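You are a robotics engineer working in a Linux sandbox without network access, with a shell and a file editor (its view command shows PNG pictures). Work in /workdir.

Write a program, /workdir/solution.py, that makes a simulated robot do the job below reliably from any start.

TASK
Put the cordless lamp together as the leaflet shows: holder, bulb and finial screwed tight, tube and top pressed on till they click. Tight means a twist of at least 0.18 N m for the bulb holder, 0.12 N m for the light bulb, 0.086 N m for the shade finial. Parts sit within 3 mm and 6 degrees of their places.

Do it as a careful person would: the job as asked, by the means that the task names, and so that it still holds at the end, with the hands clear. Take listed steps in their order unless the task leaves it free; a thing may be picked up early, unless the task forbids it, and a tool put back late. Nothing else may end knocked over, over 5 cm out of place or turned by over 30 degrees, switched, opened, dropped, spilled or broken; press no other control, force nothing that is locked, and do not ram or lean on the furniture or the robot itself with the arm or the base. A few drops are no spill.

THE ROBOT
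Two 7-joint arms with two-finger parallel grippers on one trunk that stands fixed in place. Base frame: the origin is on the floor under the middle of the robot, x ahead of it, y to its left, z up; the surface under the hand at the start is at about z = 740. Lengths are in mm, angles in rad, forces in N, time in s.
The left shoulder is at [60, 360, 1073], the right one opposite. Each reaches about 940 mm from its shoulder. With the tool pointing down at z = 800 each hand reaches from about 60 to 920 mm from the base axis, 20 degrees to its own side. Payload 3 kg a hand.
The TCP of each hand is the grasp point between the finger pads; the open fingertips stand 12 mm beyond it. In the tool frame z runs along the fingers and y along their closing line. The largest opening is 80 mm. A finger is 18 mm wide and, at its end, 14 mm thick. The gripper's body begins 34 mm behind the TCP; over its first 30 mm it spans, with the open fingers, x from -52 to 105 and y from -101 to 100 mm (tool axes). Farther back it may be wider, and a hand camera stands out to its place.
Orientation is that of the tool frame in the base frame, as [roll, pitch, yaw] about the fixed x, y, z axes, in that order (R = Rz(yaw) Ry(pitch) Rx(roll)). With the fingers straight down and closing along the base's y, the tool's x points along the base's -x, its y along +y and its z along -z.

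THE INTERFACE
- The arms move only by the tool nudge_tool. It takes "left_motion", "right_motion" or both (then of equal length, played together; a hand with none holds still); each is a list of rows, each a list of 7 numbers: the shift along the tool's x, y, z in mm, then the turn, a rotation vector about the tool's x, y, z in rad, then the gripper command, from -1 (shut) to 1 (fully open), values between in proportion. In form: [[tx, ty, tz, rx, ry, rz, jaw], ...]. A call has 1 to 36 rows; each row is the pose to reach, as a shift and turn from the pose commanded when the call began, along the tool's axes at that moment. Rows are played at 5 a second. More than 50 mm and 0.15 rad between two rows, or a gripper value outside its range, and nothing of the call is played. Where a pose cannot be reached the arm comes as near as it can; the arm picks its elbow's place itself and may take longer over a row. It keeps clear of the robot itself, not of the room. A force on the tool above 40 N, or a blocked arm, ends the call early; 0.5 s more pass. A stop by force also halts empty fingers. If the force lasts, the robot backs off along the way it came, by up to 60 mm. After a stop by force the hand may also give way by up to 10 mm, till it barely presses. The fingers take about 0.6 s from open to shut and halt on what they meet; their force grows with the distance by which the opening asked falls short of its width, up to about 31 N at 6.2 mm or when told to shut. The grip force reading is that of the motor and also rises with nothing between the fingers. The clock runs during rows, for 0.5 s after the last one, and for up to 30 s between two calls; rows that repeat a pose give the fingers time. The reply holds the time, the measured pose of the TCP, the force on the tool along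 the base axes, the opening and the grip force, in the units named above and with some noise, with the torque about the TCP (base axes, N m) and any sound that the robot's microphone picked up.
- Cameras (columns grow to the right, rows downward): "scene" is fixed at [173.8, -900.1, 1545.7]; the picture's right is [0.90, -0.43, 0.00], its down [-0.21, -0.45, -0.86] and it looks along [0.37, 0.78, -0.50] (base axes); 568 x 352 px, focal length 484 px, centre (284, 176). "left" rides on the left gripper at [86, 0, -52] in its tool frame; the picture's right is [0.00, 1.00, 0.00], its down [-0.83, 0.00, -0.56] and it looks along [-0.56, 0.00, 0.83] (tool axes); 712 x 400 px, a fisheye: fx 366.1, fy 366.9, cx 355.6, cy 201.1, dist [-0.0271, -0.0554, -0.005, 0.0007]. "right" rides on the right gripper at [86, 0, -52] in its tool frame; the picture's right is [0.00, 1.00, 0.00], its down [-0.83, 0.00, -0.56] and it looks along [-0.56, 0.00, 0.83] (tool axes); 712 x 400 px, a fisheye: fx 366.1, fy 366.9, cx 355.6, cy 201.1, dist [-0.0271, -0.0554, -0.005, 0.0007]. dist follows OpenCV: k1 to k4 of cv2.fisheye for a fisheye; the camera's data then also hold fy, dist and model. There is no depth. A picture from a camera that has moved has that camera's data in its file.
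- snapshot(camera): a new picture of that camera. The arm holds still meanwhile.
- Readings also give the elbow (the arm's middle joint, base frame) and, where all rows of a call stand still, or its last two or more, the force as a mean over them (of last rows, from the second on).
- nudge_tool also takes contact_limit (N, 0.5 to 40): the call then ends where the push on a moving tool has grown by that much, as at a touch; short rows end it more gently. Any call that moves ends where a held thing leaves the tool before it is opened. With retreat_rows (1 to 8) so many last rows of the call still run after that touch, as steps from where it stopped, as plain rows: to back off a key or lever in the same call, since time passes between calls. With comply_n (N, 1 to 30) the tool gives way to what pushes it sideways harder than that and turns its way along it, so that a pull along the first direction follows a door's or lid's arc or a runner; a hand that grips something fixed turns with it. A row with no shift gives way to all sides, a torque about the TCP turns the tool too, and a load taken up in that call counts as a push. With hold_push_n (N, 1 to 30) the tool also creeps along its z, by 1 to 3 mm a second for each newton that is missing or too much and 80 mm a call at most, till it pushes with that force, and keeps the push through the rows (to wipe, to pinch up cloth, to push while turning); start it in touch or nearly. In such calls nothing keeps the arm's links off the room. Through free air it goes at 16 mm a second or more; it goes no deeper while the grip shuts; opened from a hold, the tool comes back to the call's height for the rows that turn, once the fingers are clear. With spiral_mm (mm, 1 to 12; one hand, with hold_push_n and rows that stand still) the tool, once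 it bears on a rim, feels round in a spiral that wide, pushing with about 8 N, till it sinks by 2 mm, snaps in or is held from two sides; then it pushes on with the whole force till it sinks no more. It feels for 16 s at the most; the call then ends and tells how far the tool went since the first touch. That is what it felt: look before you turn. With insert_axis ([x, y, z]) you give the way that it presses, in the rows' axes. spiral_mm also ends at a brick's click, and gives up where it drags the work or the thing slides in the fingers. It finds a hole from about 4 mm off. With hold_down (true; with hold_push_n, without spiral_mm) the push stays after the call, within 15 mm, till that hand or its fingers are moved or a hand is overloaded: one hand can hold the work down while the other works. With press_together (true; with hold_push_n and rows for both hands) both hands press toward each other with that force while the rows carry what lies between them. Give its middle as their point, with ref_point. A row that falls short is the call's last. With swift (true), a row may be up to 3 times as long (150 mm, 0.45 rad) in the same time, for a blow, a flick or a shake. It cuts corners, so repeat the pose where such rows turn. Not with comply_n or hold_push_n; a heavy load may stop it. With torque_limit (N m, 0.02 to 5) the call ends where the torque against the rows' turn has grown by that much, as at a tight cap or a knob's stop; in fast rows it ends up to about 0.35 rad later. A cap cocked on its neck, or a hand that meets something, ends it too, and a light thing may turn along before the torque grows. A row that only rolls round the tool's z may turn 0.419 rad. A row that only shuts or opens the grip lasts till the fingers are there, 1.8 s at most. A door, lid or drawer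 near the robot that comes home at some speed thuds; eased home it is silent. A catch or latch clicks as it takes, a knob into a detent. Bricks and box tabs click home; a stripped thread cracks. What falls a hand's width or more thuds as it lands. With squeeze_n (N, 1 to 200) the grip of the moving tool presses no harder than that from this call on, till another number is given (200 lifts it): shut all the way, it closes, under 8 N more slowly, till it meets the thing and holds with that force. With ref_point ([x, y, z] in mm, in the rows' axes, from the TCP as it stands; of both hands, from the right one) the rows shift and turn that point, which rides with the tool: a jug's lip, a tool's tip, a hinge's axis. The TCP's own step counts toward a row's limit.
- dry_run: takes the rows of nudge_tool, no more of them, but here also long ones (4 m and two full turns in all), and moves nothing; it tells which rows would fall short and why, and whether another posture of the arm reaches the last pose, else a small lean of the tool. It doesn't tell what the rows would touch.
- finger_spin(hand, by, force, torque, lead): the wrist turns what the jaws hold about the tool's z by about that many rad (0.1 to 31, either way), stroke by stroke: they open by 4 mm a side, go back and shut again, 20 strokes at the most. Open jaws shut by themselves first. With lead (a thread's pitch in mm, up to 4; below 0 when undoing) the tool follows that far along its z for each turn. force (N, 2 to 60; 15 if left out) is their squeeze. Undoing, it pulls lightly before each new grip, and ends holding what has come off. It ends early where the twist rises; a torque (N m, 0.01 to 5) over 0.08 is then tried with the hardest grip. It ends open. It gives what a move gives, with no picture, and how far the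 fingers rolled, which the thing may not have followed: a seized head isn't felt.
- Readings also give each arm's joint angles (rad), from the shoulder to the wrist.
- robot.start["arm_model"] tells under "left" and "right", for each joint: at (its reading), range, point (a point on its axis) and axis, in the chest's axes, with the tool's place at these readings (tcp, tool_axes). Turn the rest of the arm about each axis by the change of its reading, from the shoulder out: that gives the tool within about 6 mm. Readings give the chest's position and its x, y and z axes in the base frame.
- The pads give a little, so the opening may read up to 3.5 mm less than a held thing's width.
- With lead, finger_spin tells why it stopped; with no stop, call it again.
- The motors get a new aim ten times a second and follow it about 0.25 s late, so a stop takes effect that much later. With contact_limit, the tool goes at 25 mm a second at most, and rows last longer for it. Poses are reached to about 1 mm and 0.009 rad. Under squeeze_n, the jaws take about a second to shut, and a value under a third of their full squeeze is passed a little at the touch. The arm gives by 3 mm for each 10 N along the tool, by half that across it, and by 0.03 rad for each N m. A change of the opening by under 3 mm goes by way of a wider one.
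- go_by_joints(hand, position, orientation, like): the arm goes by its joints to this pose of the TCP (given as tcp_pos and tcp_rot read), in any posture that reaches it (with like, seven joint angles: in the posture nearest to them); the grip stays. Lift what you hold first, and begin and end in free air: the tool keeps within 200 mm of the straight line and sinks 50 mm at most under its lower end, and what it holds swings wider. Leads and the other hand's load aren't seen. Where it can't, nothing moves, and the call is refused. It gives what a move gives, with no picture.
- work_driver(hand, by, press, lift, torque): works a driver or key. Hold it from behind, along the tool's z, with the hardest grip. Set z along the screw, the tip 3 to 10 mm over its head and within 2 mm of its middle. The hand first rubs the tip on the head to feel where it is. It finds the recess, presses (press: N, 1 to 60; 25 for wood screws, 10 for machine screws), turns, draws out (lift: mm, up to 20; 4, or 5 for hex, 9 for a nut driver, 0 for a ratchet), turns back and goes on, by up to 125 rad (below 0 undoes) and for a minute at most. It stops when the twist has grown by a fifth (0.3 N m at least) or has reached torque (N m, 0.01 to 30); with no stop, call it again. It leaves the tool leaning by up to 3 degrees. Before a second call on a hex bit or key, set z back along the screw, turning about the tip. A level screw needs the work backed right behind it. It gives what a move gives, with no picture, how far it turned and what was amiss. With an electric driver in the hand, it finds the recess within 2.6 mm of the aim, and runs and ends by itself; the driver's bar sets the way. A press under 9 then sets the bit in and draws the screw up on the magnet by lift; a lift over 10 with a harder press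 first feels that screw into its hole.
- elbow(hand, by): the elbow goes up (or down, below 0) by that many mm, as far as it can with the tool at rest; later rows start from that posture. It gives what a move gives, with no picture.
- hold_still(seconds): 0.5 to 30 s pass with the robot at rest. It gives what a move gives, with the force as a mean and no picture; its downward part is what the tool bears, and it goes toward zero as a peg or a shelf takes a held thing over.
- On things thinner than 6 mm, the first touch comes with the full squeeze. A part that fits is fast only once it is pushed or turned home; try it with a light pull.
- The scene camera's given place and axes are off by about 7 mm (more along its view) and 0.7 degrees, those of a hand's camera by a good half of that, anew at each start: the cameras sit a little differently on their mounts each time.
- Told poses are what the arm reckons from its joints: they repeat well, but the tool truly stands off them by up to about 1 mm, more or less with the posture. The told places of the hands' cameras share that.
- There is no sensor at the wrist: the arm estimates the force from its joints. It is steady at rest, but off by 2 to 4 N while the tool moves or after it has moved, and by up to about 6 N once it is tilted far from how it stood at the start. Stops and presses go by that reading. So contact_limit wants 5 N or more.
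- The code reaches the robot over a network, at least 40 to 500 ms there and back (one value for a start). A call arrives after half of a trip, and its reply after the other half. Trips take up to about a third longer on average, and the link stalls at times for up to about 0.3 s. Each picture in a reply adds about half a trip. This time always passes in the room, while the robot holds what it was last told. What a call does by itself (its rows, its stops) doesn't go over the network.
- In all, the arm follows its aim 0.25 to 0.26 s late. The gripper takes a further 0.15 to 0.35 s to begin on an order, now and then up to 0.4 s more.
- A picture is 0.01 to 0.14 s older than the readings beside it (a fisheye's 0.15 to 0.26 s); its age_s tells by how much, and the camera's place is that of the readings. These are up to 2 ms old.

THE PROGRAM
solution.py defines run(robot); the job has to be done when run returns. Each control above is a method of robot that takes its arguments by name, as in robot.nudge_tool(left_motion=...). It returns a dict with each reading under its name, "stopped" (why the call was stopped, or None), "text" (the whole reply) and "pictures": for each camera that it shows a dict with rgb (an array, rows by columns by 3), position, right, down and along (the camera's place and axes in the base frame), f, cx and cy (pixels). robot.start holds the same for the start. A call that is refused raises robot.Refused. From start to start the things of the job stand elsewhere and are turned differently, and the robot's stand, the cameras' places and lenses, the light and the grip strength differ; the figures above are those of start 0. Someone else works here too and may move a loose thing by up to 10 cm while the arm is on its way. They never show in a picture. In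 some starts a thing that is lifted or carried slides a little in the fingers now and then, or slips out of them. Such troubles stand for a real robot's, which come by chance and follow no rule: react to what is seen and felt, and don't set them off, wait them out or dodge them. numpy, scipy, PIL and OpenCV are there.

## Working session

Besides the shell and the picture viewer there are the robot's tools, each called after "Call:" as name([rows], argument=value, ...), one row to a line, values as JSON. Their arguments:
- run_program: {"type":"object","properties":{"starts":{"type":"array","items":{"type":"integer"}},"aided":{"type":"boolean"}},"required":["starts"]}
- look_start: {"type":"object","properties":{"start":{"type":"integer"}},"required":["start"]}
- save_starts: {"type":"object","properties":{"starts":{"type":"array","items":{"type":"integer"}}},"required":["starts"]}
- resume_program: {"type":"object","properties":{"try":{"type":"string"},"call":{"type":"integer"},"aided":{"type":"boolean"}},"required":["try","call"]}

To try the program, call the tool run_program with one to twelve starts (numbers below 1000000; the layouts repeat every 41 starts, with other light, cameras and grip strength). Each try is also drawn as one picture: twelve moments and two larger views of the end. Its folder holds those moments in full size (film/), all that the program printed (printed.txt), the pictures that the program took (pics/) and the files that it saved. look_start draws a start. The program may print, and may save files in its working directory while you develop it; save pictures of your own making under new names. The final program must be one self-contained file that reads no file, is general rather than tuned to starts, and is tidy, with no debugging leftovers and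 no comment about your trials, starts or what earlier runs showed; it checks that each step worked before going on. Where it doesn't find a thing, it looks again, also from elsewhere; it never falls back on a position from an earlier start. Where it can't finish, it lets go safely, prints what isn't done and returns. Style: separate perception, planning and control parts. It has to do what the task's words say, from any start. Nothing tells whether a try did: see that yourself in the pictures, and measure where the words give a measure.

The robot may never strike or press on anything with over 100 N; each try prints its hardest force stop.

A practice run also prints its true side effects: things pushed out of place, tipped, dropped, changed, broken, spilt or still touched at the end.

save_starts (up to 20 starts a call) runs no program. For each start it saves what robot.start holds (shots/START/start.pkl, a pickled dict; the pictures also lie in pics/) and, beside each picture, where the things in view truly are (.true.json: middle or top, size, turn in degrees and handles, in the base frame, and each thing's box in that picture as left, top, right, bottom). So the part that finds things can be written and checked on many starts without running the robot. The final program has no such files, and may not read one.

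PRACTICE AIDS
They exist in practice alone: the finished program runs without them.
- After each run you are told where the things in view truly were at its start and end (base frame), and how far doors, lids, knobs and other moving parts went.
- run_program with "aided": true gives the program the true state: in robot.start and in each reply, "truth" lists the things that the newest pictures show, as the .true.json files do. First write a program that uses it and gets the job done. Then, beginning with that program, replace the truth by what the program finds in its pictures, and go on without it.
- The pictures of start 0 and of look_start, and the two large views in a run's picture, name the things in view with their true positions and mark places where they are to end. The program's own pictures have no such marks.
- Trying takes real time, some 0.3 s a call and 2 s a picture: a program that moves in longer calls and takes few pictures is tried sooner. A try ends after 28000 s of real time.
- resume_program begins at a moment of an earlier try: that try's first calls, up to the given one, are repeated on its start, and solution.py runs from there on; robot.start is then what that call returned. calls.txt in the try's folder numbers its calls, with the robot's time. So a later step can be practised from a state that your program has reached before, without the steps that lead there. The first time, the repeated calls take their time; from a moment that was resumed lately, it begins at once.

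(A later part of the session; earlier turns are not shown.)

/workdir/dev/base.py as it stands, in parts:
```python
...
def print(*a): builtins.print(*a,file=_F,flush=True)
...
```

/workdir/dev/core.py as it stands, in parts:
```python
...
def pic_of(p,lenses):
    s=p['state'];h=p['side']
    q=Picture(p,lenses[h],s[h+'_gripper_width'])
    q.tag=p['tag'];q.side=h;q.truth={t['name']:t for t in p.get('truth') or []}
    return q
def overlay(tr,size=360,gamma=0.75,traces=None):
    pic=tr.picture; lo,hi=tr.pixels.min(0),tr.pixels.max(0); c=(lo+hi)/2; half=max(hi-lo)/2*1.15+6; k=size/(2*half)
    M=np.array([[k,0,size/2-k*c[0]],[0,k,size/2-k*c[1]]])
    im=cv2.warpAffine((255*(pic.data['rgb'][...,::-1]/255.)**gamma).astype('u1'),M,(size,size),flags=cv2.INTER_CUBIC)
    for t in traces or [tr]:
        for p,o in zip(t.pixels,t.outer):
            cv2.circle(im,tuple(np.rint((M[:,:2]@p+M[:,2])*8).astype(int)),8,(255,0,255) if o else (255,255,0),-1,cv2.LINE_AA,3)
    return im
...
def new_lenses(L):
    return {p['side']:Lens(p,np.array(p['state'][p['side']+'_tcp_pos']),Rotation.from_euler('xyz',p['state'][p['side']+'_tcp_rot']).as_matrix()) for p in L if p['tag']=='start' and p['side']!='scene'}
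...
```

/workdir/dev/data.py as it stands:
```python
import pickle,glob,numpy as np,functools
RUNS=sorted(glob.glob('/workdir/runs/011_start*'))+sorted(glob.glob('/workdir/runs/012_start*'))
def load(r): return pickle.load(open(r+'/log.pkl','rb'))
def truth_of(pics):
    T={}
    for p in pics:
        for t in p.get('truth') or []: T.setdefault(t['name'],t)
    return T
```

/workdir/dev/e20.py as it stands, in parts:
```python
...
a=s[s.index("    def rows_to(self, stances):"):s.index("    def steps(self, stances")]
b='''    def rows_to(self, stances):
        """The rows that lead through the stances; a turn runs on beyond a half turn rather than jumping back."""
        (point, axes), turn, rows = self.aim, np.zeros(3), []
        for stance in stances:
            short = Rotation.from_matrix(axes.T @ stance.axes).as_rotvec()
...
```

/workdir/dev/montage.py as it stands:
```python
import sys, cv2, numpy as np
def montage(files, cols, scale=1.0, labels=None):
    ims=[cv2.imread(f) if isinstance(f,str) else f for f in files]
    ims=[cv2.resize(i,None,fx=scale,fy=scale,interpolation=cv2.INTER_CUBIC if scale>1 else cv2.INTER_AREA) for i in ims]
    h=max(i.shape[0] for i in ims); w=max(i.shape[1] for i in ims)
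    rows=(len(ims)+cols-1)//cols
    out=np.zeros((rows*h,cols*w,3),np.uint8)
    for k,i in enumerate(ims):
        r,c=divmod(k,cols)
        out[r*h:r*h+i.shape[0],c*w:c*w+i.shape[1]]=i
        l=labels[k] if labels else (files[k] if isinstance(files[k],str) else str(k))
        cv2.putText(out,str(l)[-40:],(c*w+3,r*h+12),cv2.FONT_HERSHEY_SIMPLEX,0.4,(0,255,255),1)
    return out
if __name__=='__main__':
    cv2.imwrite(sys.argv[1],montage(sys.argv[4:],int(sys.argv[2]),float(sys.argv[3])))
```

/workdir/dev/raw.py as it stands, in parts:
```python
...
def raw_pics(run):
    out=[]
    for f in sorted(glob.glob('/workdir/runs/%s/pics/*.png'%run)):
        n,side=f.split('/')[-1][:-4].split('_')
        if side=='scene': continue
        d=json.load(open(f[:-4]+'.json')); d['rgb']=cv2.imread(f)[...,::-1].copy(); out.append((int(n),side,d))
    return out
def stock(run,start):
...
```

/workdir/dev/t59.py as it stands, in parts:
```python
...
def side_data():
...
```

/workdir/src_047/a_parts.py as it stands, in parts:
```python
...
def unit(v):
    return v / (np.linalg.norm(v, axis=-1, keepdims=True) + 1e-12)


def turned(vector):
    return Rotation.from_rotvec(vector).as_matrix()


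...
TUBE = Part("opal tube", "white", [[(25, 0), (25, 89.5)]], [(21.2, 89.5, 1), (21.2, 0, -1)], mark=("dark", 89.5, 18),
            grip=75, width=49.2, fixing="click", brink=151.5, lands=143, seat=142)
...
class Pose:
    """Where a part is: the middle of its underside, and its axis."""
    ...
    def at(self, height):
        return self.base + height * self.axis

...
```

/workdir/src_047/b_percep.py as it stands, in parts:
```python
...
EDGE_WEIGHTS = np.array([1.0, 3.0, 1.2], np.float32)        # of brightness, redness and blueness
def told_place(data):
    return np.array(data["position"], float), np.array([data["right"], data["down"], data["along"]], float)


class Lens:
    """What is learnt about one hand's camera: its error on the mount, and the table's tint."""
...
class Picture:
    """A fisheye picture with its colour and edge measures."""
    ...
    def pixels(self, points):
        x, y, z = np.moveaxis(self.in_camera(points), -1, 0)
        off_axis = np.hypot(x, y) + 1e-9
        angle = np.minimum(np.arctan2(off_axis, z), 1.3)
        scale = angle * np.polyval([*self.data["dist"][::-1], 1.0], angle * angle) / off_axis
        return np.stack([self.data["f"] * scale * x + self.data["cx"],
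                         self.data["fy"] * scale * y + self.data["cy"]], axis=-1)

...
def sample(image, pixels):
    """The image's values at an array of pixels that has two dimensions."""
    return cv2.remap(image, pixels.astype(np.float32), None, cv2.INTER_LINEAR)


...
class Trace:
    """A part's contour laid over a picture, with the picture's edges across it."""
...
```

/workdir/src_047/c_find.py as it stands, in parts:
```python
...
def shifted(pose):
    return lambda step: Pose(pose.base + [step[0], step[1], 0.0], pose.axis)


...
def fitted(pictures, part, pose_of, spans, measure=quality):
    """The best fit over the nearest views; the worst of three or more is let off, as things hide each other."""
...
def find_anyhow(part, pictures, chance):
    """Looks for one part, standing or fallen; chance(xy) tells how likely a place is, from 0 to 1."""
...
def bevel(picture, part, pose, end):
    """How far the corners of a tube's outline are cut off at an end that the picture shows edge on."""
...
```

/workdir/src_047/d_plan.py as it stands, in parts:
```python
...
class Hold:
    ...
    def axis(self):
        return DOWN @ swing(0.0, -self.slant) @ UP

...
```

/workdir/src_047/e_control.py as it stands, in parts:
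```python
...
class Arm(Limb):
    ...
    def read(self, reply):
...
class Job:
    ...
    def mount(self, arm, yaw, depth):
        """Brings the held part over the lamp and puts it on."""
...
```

View /workdir/view/a.png

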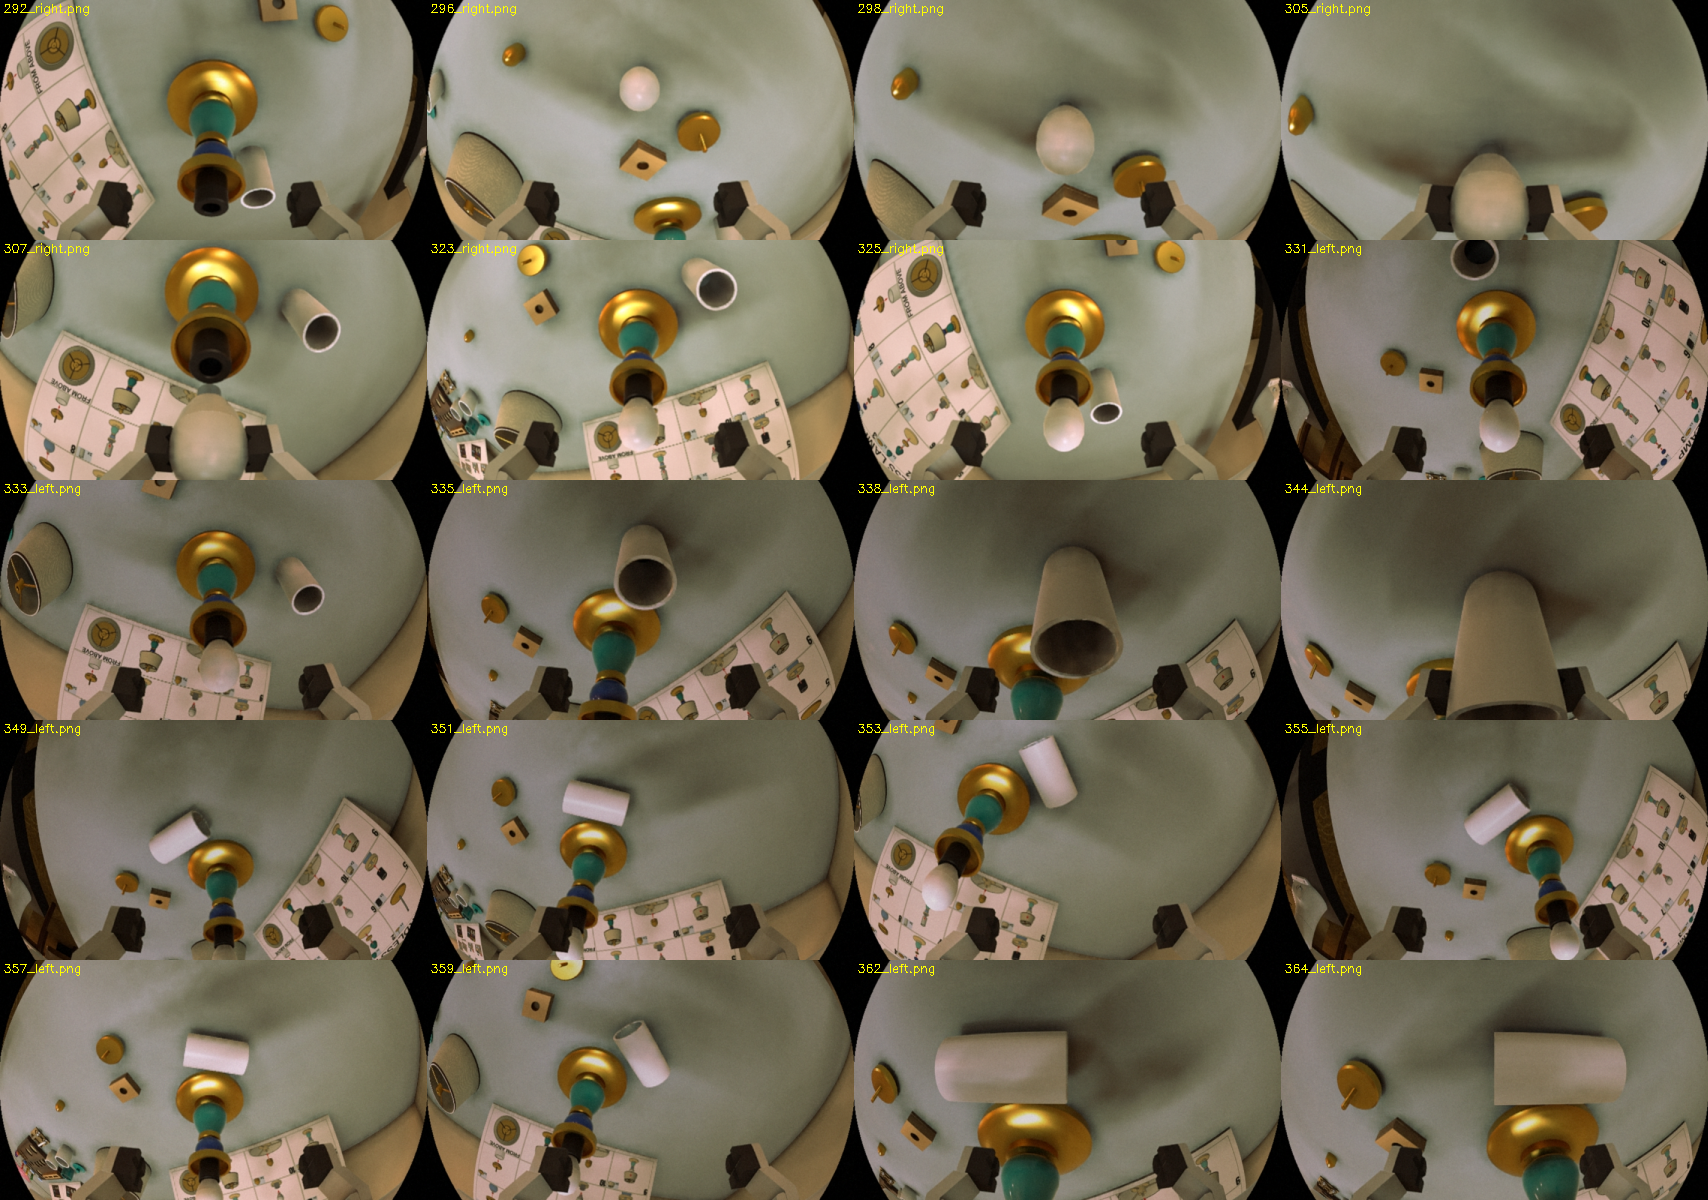

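```bash
cd /workdir/dev; cat raw.py; cat ../runs/047_start1016/pics/362_left.json; awk '{printf "%s:%s:%s ", $1,$2,substr($4,1,2)} END{print ""}' ../runs/047_start1017/calls.txt
```

```text
"""helpers for runs without hooks"""
from core import *
import json
def raw_pics(run):
    out=[]
    for f in sorted(glob.glob('/workdir/runs/%s/pics/*.png'%run)):
        n,side=f.split('/')[-1][:-4].split('_')
        if side=='scene': continue
        d=json.load(open(f[:-4]+'.json')); d['rgb']=cv2.imread(f)[...,::-1].copy(); out.append((int(n),side,d))
    return out
def stock(run,start):
    st=pickle.load(open('/workdir/shots/%d/start.pkl'%start,'rb'))
    lenses={s:Lens(st['pictures'][s],np.array(st[s+'_tcp_pos']),Rotation.from_euler('xyz',st[s+'_tcp_rot']).as_matrix()) for s in SIDES}
    R=[r for r in raw_pics(run) if r[0]>0]
    pics=[Picture(d,lenses[s],79.9) for n,s,d in R[:10]]
    calibrate_on_table(pics,list(lenses.values()))
    found={f.part:f.pose for f in find_standing((FOOT,*ORDER),pics)}
    for p,pose in found.items(): note_sightings(p,pose,pics,p,6)
    calibrate(list(lenses.values()))
    sc=Scene(); sc.clutter=clutter_posts(pics,found.items()); sc.lamp=found.pop(FOOT).base[:2]; sc.loose=found
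    return sc,lenses,{n:Picture(d,lenses[s],79.9) for n,s,d in R},pics
def top_view(pics,x0,x1,y0,y1,k=3,z=0):
    X,Y=np.meshgrid(np.arange(x1,x0,-1/k),np.arange(y1,y0,-1/k),indexing='ij')
    P=np.dstack([X,Y,np.full(X.shape,TABLE+z)]); acc=[]
    for p in pics:
        px=p.pixels(P); im=sample(p.data['rgb'],px).astype('f'); im[sample(p.usable,px)==0]=np.nan; acc.append(im)
    return np.nan_to_num(np.nanmedian(acc,axis=0)).astype('u1')[...,::-1].copy(), (lambda xy:(int((y1-xy[1])*k),int((x1-xy[0])*k)))
{"position": [607.8, 144.5, 897.8], "right": [0.6141, 0.7893, -0.0028], "down": [0.6512, -0.5046, 0.5669], "along": [0.4461, -0.3499, -0.8237], "f": 366.1, "cx": 355.6, "cy": 201.1, "fy": 366.9, "dist": [-0.0271, -0.0554, -0.005, 0.0007], "model": "fisheye", "age_s": 0.156}1:1.1:nu 2:3.8:go 3:5.3:nu 4:7.5:nu 5:7.9:sn 6:11.4:nu 7:11.9:sn 8:13.4:nu 9:15.5:go 10:20.2:nu 11:20.6:sn 12:24.4:nu 13:24.8:sn 14:26.4:nu 15:28.0:go 16:29.5:nu 17:30.0:sn 18:31.6:nu 19:33.5:go 20:35.1:nu 21:36.4:nu 22:38.4:go 23:39.9:nu 24:40.4:sn 25:43.9:nu 26:44.3:sn 27:49.4:nu 28:49.9:sn 29:53.4:nu 30:53.9:sn 31:56.9:nu 32:57.3:sn 33:69.2:nu 34:72.0:go 35:73.6:nu 36:74.0:dr 37:77.8:nu 38:78.3:sn 39:81.4:nu 40:81.8:sn 41:85.0:nu 42:85.3:sn 43:89.1:nu 44:89.6:sn 45:91.5:nu 46:92.0:sn 47:94.0:nu 48:95.4:nu 49:97.1:nu 50:99.0:nu 51:99.4:sn 52:103.6:nu 53:104.0:sn 54:105.7:nu 55:107.0:nu 56:108.3:nu 57:109.7:nu 58:112.1:nu 59:113.9:nu 60:122.1:nu 61:123.4:nu 62:125.4:nu 63:127.3:nu 64:129.0:nu 65:132.0:nu 66:132.4:sn 67:137.0:nu 68:137.4:sn 69:140.8:dr 70:144.3:nu 71:144.7:sn 72:146.5:nu 73:146.9:sn 74:148.6:nu 75:149.9:nu 76:151.2:nu 77:154.1:nu 78:156.1:nu 79:156.5:sn 80:160.7:nu 81:161.2:sn 82:163.3:nu 83:164.7:nu 84:165.9:nu 85:167.3:nu 86:175.5:nu 87:177.6:nu 88:179.3:nu 89:181.2:nu 90:182.3:nu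 91:185.3:nu 92:185.8:sn 93:190.3:nu 94:190.7:sn 95:194.8:dr 96:197.7:nu 97:198.1:sn 98:200.0:nu 99:200.4:sn 100:202.0:nu 101:203.6:nu 102:205.9:nu 103:206.3:sn 104:209.5:nu 105:209.9:sn 106:211.7:nu 107:213.1:nu 108:214.4:nu 109:222.4:nu 110:224.0:nu 111:225.9:nu 112:227.6:nu 113:230.6:nu 114:231.0:sn 115:235.5:nu 116:236.0:sn 117:241.6:dr 118:244.3:nu 119:244.7:sn 120:246.5:nu 121:246.9:sn 122:249.1:nu 123:251.4:nu 124:253.5:nu 125:253.9:sn 126:256.9:nu 127:257.4:sn 128:259.1:nu 129:260.5:nu 130:261.8:nu 131:263.2:nu 132:271.4:nu 133:272.9:nu 134:274.8:nu 135:276.1:nu 136:279.1:nu 137:279.5:sn 138:284.0:nu 139:284.4:sn 140:286.9:dr 141:290.6:nu 142:291.2:sn 143:292.9:nu 144:293.4:sn 145:296.1:nu 146:297.2:nu 147:299.3:nu 148:299.7:sn 149:302.9:nu 150:303.3:sn 151:306.4:nu 152:306.9:sn 153:310.2:dr 154:313.1:nu 155:313.5:sn 156:315.2:nu 157:315.6:sn 158:317.2:nu 159:318.9:nu 160:320.9:nu 161:321.3:sn 162:325.6:nu 163:326.0:sn 164:327.9:nu 165:329.1:nu 166:330.6:nu 167:331.9:nu 168:336.6:nu 169:338.1:nu 170:340.1:nu 171:341.6:nu 172:342.6:nu 173:345.6:nu 174:346.0:sn 175:350.5:nu 176:350.9:sn 177:352.8:dr 178:355.9:nu 179:356.3:sn 180:358.1:nu 181:358.5:sn 182:360.6:nu 183:362.5:nu 184:364.6:nu 185:365.0:sn 186:368.9:nu 187:369.3:sn 188:371.1:nu 189:372.4:nu 190:375.4:nu 191:377.1:nu 192:419.6:fi 193:456.4:fi 194:471.9:fi 195:473.2:nu 196:474.9:nu 197:476.4:nu 198:477.8:nu 199:479.7:go 200:483.7:nu 201:484.1:sn 202:488.6:nu 203:489.1:sn 204:490.9:dr 205:492.3:nu 206:494.1:go 207:496.9:nu 208:497.3:sn 209:499.1:nu 210:499.5:sn 211:501.1:nu 212:502.4:nu 213:503.7:nu 214:506.1:nu 215:507.9:nu 216:508.3:sn 217:511.7:nu 218:512.1:sn 219:513.9:nu 220:515.2:nu 221:518.4:nu 222:519.5:nu 223:563.7:fi 224:589.8:fi 225:603.3:fi 226:604.9:nu 227:606.6:nu 228:608.3:nu 229:609.6:nu 230:611.5:go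 231:614.9:nu 232:615.4:sn 233:619.9:nu 234:620.3:sn 235:622.2:dr 236:623.4:nu 237:625.1:go 238:628.9:nu 239:629.3:sn 240:631.1:nu 241:631.5:sn 242:633.6:nu 243:634.9:nu 244:637.2:nu 245:639.2:nu 246:639.7:sn 247:644.1:nu 248:644.6:sn 249:649.4:nu 250:650.7:nu 251:654.4:nu 252:656.2:nu 253:657.7:nu 254:659.5:nu 255:661.1:nu 256:664.0:nu 257:664.5:sn 258:669.0:nu 259:669.4:sn 260:671.1:dr 261:672.5:nu 262:674.9:go 263:677.0:nu 264:677.4:sn 265:679.2:nu 266:679.6:sn 267:681.8:nu 268:684.7:nu 269:686.6:nu 270:687.1:sn 271:691.0:nu 272:691.4:sn 273:693.3:nu 274:694.6:nu 275:695.9:nu 276:697.2:nu 277:700.6:nu 278:702.1:nu 279:704.2:nu 280:705.3:nu 281:707.4:nu 282:709.3:nu 283:710.9:nu 284:713.9:nu 285:714.2:sn 286:718.7:nu 287:719.2:sn 288:722.1:nu 289:724.8:go 290:726.4:nu 291:726.8:dr 292:731.2:nu 293:731.6:sn 294:733.1:nu 295:735.5:go 296:738.2:nu 297:738.6:sn 298:741.7:nu 299:742.1:sn 300:746.6:nu 301:747.1:sn 302:748.9:nu 303:749.3:sn 304:751.5:nu 305:752.9:nu 306:754.2:nu 307:755.9:nu 308:757.7:nu 309:758.2:sn 310:763.1:nu 311:763.6:sn 312:769.0:nu 313:770.4:nu 314:771.7:nu 315:773.0:nu 316:779.2:nu 317:780.8:nu 318:782.8:nu 319:784.5:nu 320:786.0:nu 321:789.0:nu 322:789.4:sn 323:793.8:nu 324:794.3:sn 325:796.9:nu 326:800.2:go 327:801.7:nu 328:802.2:dr 329:806.0:nu 330:806.4:sn 331:811.0:nu 332:811.4:sn 333:817.3:nu 334:817.7:sn 335:819.5:nu 336:819.9:sn 337:821.5:nu 338:822.9:nu 339:825.0:nu 340:826.8:nu 341:827.2:sn 342:832.4:nu 343:832.8:sn 344:834.6:nu 345:836.0:nu 346:837.3:nu 347:838.7:nu 348:841.4:nu 349:842.4:nu 350:884.3:fi 351:934.9:fi 352:985.5:fi 353:1007.2:fi 354:1019.8:fi 355:1021.4:nu 356:1023.1:nu 357:1024.8:nu 358:1027.4:nu 359:1027.8:sn 360:1032.4:nu 361:1032.8:sn 362:1034.3:nu 363:1035.6:nu 364:1038.5:go 365:1040.0:nu 366:1041.2:nu 
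```

View /workdir/runs/047_start1017/film.png

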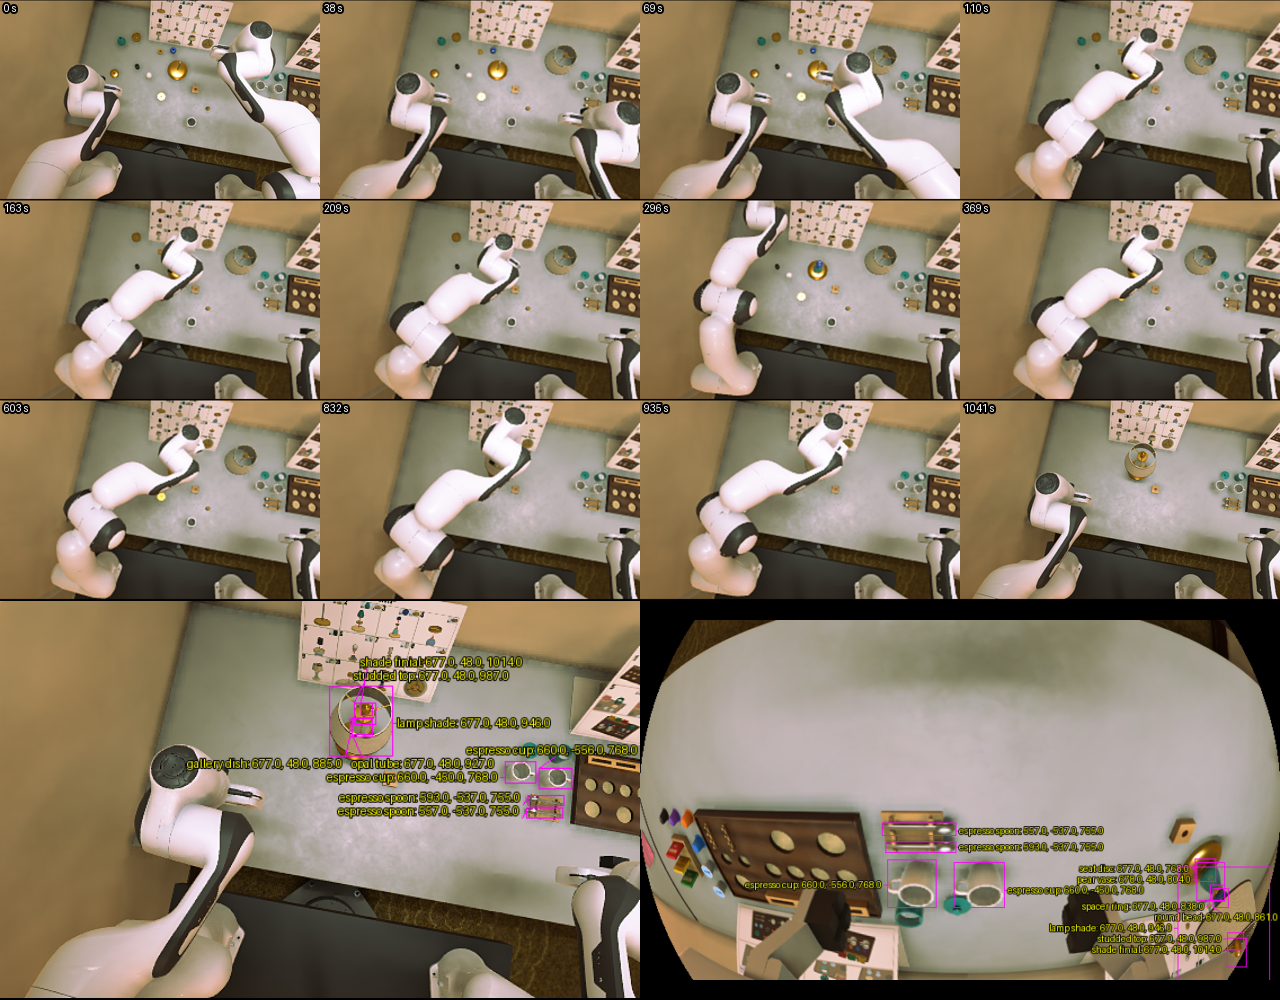

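```bash
cd /workdir/runs/047_start1017/pics; ls *.png | awk -F_ '$1>=135 && $1<=185' | paste -sd' '; python3 /workdir/dev/montage.py /workdir/view/a.png 4 0.6 $(ls *.png | awk -F_ '$1>=135 && $1<=175') ../film/06_296s.png
```

```text
141_left.png 144_left.png 147_left.png 149_left.png 154_left.png 156_left.png 168_left.png 170_left.png 173_left.png 175_left.png 180_left.png 182_left.png 184_left.png
```

View /workdir/view/a.png

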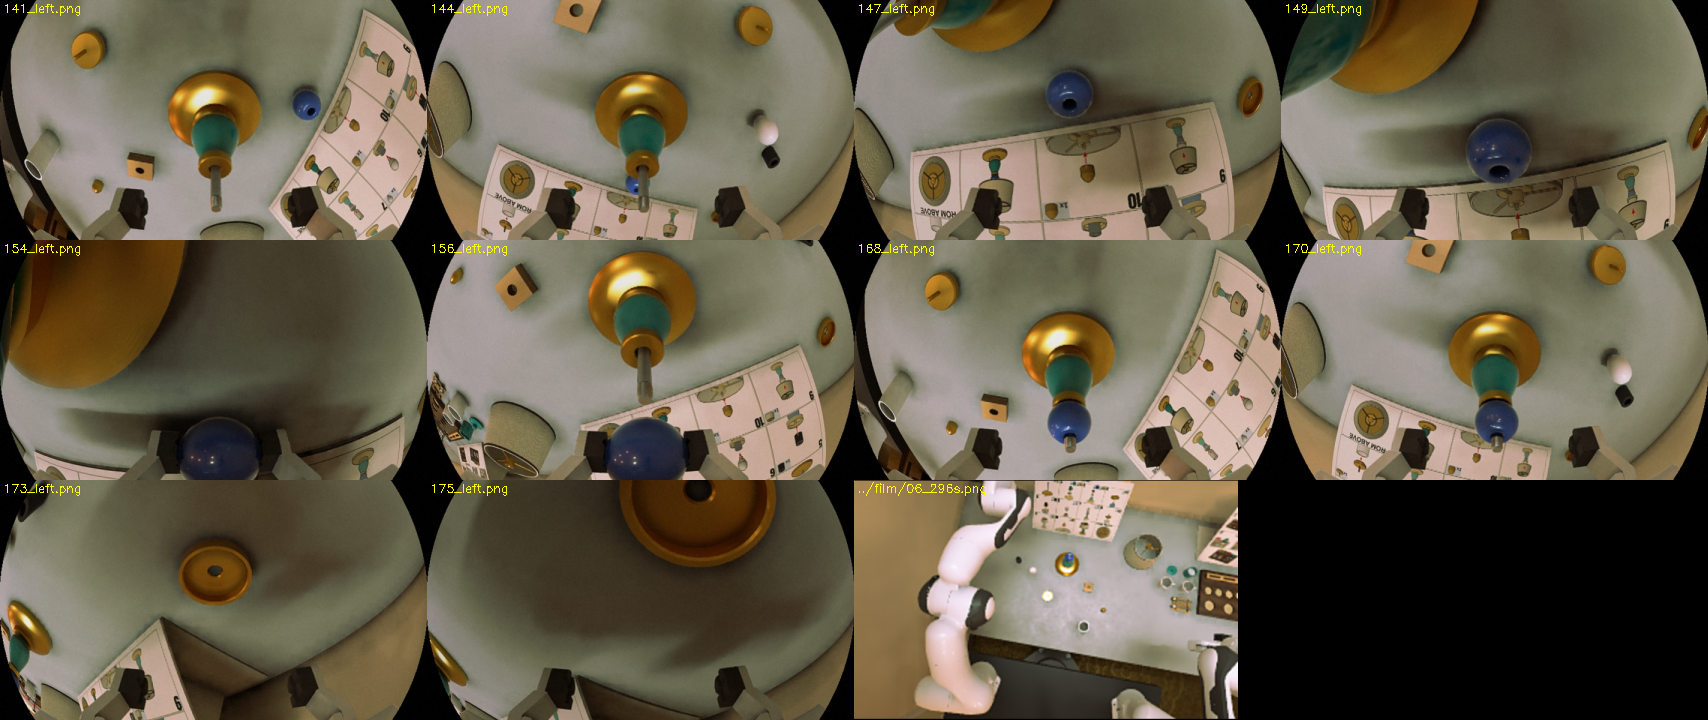

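```bash
cd /workdir/dev; cat > t64.py <<'E'
from raw import *
import t59
def pairs():
    out=[(n,pose,[p[0],p[2]]) for n,pose,p in t59.side_data()]
    for r in sorted(glob.glob('/workdir/runs/046_start*')):
        L=load(r); lenses=new_lenses(L); seq=[]
        idx=[i for i,p in enumerate(L) if p.get('phase')=='side']
        if not idx: continue
        for i in [idx[0]-2,idx[0]-1]+idx:
            p=L[i]; lenses[p['side']].mount=p['mount']; lenses[p['side']].tint=p['tint']; seq.append(pic_of(p,lenses))
        pose=Pose(*L[idx[0]]['pose']); assert pose.axis@L[idx[0]]['axis']>0
        for k in range(0,len(seq),2):
            pr=sorted(seq[k:k+2],key=lambda q:(q.eye-pose.base)@pose.axis)
            out.append((r.split('start')[1]+'abcde'[k//2],pose,pr))
    st=pickle.load(open('/workdir/shots/0/start.pkl','rb'))
    R={n:d for n,s,d in raw_pics('047_start1016') if s=='left'}
    pos,ax=told_place(R[0]); d0=st['pictures']['left']
    lens=Lens(d0,np.array(st['left_tcp_pos']),Rotation.from_euler('xyz',st['left_tcp_rot']).as_matrix())
    Picture(R[6],lens,80.); P={n:Picture(R[n],lens,80.) for n in (355,357,359,362,364)}
    f=find_anyhow(TUBE,[P[355],P[357],P[359]],lambda xy:1.0); pose=f.pose
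    if (P[362].eye-P[364].eye)@pose.axis>0: pose=Pose(pose.at(TUBE.height),-pose.axis)
    mid=fitted([P[362],P[364]],TUBE,shifted(pose),[9,9],Trace.support).pose
    out.append(('1016',mid,[P[362],P[364]]))
    return out
if __name__=='__main__':
    D=pairs(); pickle.dump([(n,(p.base,p.axis),[(q.data,q.lens.mount.copy(),q.lens.tint,q.lens.tcp,q.lens.tool_axes) for q in pr]) for n,p,pr in D],open('pairs.pkl','wb'))
    for n,pose,pr in D[-6:]: print(n,[round(bevel(q,TUBE,pose,e),2) for q,e in zip(pr,(0,TUBE.height))],[round((q.eye-pose.at(e))@pose.axis,1) for q,e in zip(pr,(0,TUBE.height))])
E
time python3 t64.py
```

```text
9a [np.float64(0.62), np.float64(0.41)] [np.float64(-0.6), np.float64(0.3)]
9b [np.float64(0.57), np.float64(0.3)] [np.float64(-0.7), np.float64(-0.0)]
9c [np.float64(0.56), np.float64(0.36)] [np.float64(-1.0), np.float64(-0.5)]
9d [np.float64(0.45), np.float64(0.24)] [np.float64(-1.2), np.float64(-1.2)]
9e [np.float64(0.58), np.float64(0.47)] [np.float64(-0.1), np.float64(-0.9)]
1016 [np.float64(0.38), np.float64(0.36)] [np.float64(8.8), np.float64(9.0)]
real	0m5.366s
user	0m5.594s
sys	0m0.878s
```

Call:
save_starts(starts=[1016])

```text
shots/1016: start.pkl, pics/000_scene.true.json, pics/000_right.true.json, pics/000_left.true.json
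```

```bash
cd /workdir/dev; python3 - <<'E'
s=open('t64.py').read()
i=s.index("    st=pickle.load(open('/workdir/shots/0"); j=s.index("    f=find_anyhow")
s=s[:i]+"    sc,lenses,P,_=stock('047_start1016',1016)\n"+s[j:]
s=s.replace("mid=fitted([P[362],P[364]],TUBE,shifted(pose),[9,9],Trace.support).pose","mid=pose; print(f.score,pose,lenses['left'].mount)")
s=s.replace("round(bevel(q,TUBE,pose,e),2)","'%.2f'%bevel(q,TUBE,pose,e)").replace("round((q.eye-pose.at(e))@pose.axis,1)","'%.1f'%((q.eye-pose.at(e))@pose.axis)")
s+='''    n,pose,pr=D[-1]
    ims=[]
    for q in pr:
        f=fitted([q], TUBE, shifted(pose), [5, 5], Trace.support); print(f.score,f.pose.base-pose.base); ims+=[overlay(Trace(q,TUBE,pose),420),overlay(Trace(q,TUBE,f.pose),420)]
    cv2.imwrite('/workdir/view/a.png',montage(ims,4))
'''
open('t64.py','w').write(s)
E
time python3 t64.py
```

```text
0.7469313427438393 Pose(base=array([665.88,  92.  , 765.  ]), axis=array([-0.62, -0.78,  0.02])) [-4.43 -1.19  2.14 -0.   -0.   -0.  ]
9a ['0.62', '0.41'] ['-0.6', '0.3']
9b ['0.57', '0.30'] ['-0.7', '-0.0']
9c ['0.56', '0.36'] ['-1.0', '-0.5']
9d ['0.45', '0.24'] ['-1.2', '-1.2']
9e ['0.58', '0.47'] ['-0.1', '-0.9']
1016 ['0.36', '0.36'] ['1.3', '1.8']
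0.5249311842350204 [1.22 0.85 0.  ]
0.6106276563468772 [0.67 0.63 0.  ]
real	0m13.482s
user	0m12.981s
sys	0m1.753s
```

View /workdir/view/a.png

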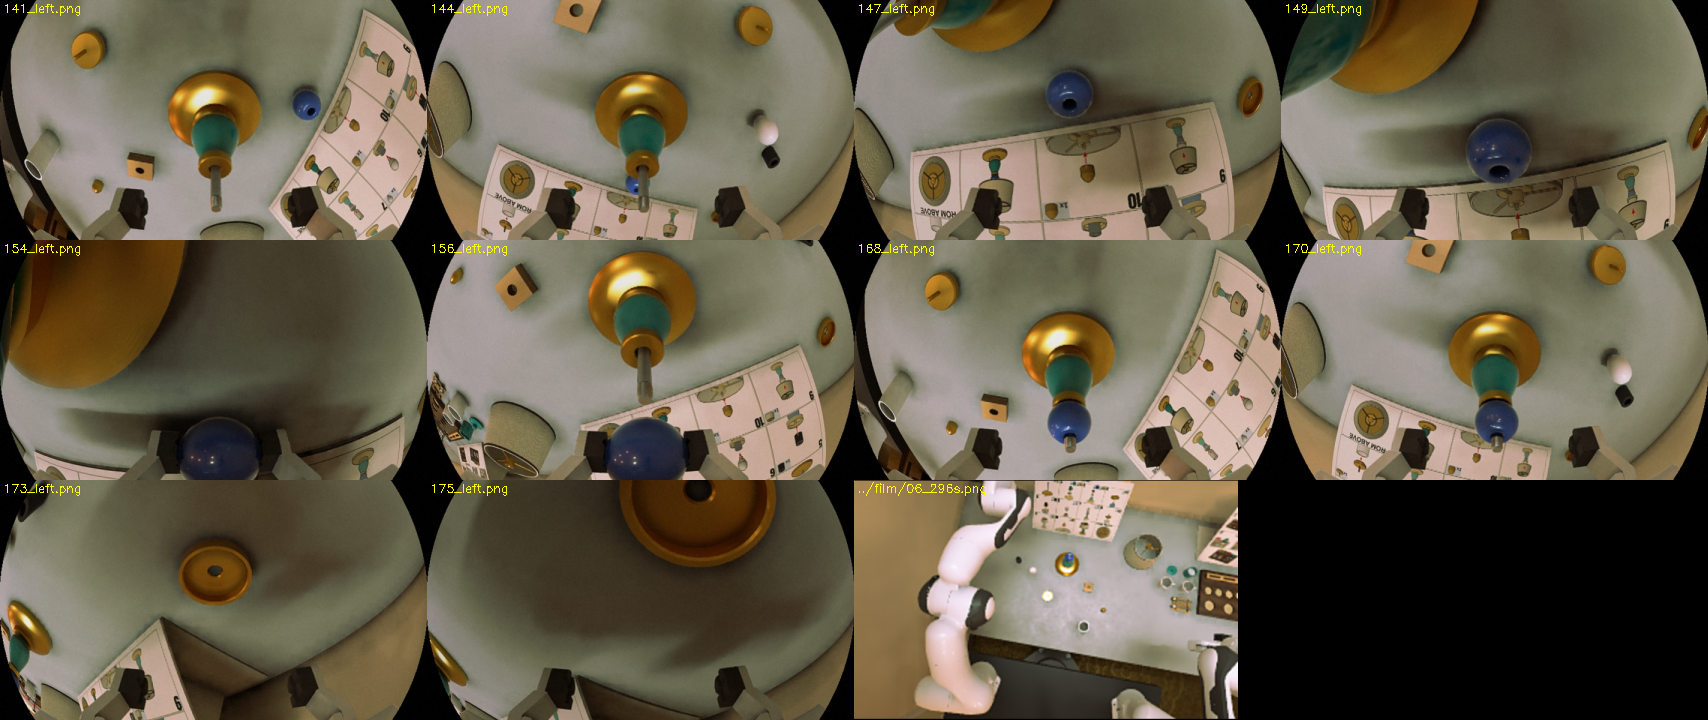

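```bash
cd /workdir/dev; cat > t65.py <<'E'
from core import *
D=[]
for n,(b,a),pr in pickle.load(open('pairs.pkl','rb')):
    qs=[]
    for data,mount,tint,tcp,ta in pr:
        l=Lens.__new__(Lens); l.mount,l.tint,l.tcp,l.tool_axes=mount,tint,tcp,ta
        qs.append(Picture(data,l,80.))
    D.append((n,Pose(b,a),qs))
def prof(q,pose,end):
    centre=fitted([q],TUBE,shifted(pose),[5,5],Trace.support).pose.at(end)
    along,sight=np.sign(TUBE.middle-end)*pose.axis,centre-q.eye
    inw=unit(sight-(sight@along)*along)
    pts=np.array([centre-25*turned(a*along)@inw for a in np.arcsin(np.linspace(-.85,.85,80))])
    run=np.arange(-4,4,0.1)
    return run,sample(q.colour,q.pixels(pts[:,None]+run[:,None]*along))*EDGE_WEIGHTS
PR=[[prof(q,pose,e) for q,e in zip(qs,(0,TUBE.height))] for n,pose,qs in D]
B=np.array([[bevel(q,TUBE,pose,e) for q,e in zip(qs,(0,TUBE.height))] for n,pose,qs in D]); d1=B[:,0]-B[:,1]
def spread(run,C,pw,grp,win):
    C=C.reshape(-1,grp,*C.shape[1:]).mean(1)
    ch=np.linalg.norm(ndimage.gaussian_filter1d(C,1.0,axis=1,order=1),axis=2)
    c=run[ch.argmax(1)]
    w=ch**pw*(abs(run-c[:,None])<win); m=(w*run).sum(1)/w.sum(1)
    return np.sqrt((w*(run-m[:,None])**2).sum(1)/w.sum(1))
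if __name__=='__main__':
  print('corner',d1.mean(),d1.std(),np.sort(d1)[:4])
  for pw in (1,2,3,4):
    for grp in (5,10):
      for win in (1.5,2.5):
        for agg in (np.mean,np.median):
            S=np.array([[agg(spread(*p,pw,grp,win)) for p in pr] for pr in PR]); d=S[:,0]-S[:,1]
            c=d1/d1.mean()+d/d.mean()
            print(pw,grp,win,agg.__name__,'mean %.2f z %.1f'%(d.mean(),d.mean()/d.std()),np.sort(d)[:3],'1016: %.2f'%d[-1],'| comb z %.1f min %.2f'%(c.mean()/c.std(),c.min()),'corr %.2f'%np.corrcoef(d,d1)[0,1])
E
time python3 t65.py
```

```text
corner 0.23505295214083322 0.08893293708097787 [-0.    0.06  0.08  0.11]
1 5 1.5 mean mean 0.07 z 1.8 [-0.05  0.01  0.01] 1016: 0.11 | comb z 2.8 min 0.53 corr 0.13
1 5 1.5 median mean 0.07 z 1.8 [-0.02  0.    0.  ] 1016: 0.12 | comb z 2.7 min 0.66 corr 0.21
1 5 2.5 mean mean 0.09 z 1.7 [-0.06  0.    0.01] 1016: 0.12 | comb z 3.2 min 0.48 corr -0.19
1 5 2.5 median mean 0.09 z 1.6 [-0.05 -0.    0.01] 1016: 0.13 | comb z 2.9 min 0.58 corr -0.13
1 10 1.5 mean mean 0.07 z 1.7 [-0.06  0.01  0.02] 1016: 0.12 | comb z 2.7 min 0.39 corr 0.13
1 10 1.5 median mean 0.08 z 1.8 [-0.04  0.02  0.02] 1016: 0.12 | comb z 2.7 min 0.53 corr 0.18
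1 10 2.5 mean mean 0.09 z 1.7 [-0.07 -0.02 -0.01] 1016: 0.16 | comb z 3.1 min 0.42 corr -0.19
1 10 2.5 median mean 0.09 z 1.6 [-0.02 -0.02 -0.01] 1016: 0.16 | comb z 3.0 min 0.40 corr -0.14
2 5 1.5 mean mean 0.07 z 1.5 [-0.1   0.    0.01] 1016: 0.17 | comb z 2.7 min -0.20 corr -0.04
2 5 1.5 median mean 0.07 z 1.5 [-0.09  0.    0.01] 1016: 0.17 | comb z 2.6 min -0.05 corr -0.01
2 5 2.5 mean mean 0.10 z 1.7 [-0.13  0.01  0.02] 1016: 0.19 | comb z 3.2 min -0.09 corr -0.22
2 5 2.5 median mean 0.10 z 1.7 [-0.09  0.    0.01] 1016: 0.22 | comb z 3.1 min 0.32 corr -0.20
2 10 1.5 mean mean 0.07 z 1.4 [-0.12  0.    0.01] 1016: 0.17 | comb z 2.6 min -0.46 corr -0.05
2 10 1.5 median mean 0.07 z 1.4 [-0.12  0.01  0.01] 1016: 0.18 | comb z 2.5 min -0.42 corr -0.03
2 10 2.5 mean mean 0.10 z 1.6 [-0.14  0.01  0.01] 1016: 0.21 | comb z 3.1 min -0.20 corr -0.22
2 10 2.5 median mean 0.10 z 1.6 [-0.1  -0.    0.02] 1016: 0.23 | comb z 3.1 min 0.21 corr -0.22
3 5 1.5 mean mean 0.05 z 1.1 [-0.13 -0.    0.  ] 1016: 0.17 | comb z 2.2 min -1.16 corr -0.15
3 5 1.5 median mean 0.05 z 1.0 [-0.11 -0.04 -0.01] 1016: 0.19 | comb z 1.9 min -1.06 corr -0.21
3 5 2.5 mean mean 0.07 z 1.3 [-0.14  0.01  0.01] 1016: 0.19 | comb z 2.6 min -0.79 corr -0.23
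3 5 2.5 median mean 0.06 z 1.2 [-0.11 -0.01 -0.  ] 1016: 0.21 | comb z 2.4 min -0.58 corr -0.27
3 10 1.5 mean mean 0.05 z 1.1 [-0.15 -0.    0.  ] 1016: 0.18 | comb z 2.1 min -1.60 corr -0.15
3 10 1.5 median mean 0.05 z 0.9 [-0.14 -0.02 -0.01] 1016: 0.20 | comb z 1.9 min -1.71 corr -0.19
3 10 2.5 mean mean 0.07 z 1.2 [-0.16  0.01  0.01] 1016: 0.19 | comb z 2.5 min -1.14 corr -0.23
3 10 2.5 median mean 0.06 z 1.1 [-0.15 -0.01  0.  ] 1016: 0.22 | comb z 2.2 min -1.24 corr -0.25
4 5 1.5 mean mean 0.04 z 0.9 [-0.14 -0.01 -0.01] 1016: 0.16 | comb z 1.8 min -2.09 corr -0.19
4 5 1.5 median mean 0.03 z 0.7 [-0.1  -0.06 -0.02] 1016: 0.18 | comb z 1.4 min -2.16 corr -0.28
4 5 2.5 mean mean 0.05 z 1.0 [-0.14 -0.01  0.  ] 1016: 0.17 | comb z 2.0 min -1.66 corr -0.23
4 5 2.5 median mean 0.04 z 0.8 [-0.1  -0.05 -0.01] 1016: 0.19 | comb z 1.6 min -1.58 corr -0.31
4 10 1.5 mean mean 0.04 z 0.8 [-0.16 -0.01 -0.  ] 1016: 0.16 | comb z 1.6 min -2.70 corr -0.19
4 10 1.5 median mean 0.03 z 0.7 [-0.14 -0.04 -0.01] 1016: 0.19 | comb z 1.4 min -3.11 corr -0.26
4 10 2.5 mean mean 0.05 z 0.9 [-0.16 -0.01 -0.  ] 1016: 0.17 | comb z 1.9 min -2.23 corr -0.22
4 10 2.5 median mean 0.04 z 0.7 [-0.14 -0.04 -0.01] 1016: 0.20 | comb z 1.5 min -2.60 corr -0.28
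real	0m4.022s
user	0m3.822s
sys	0m0.372s
```

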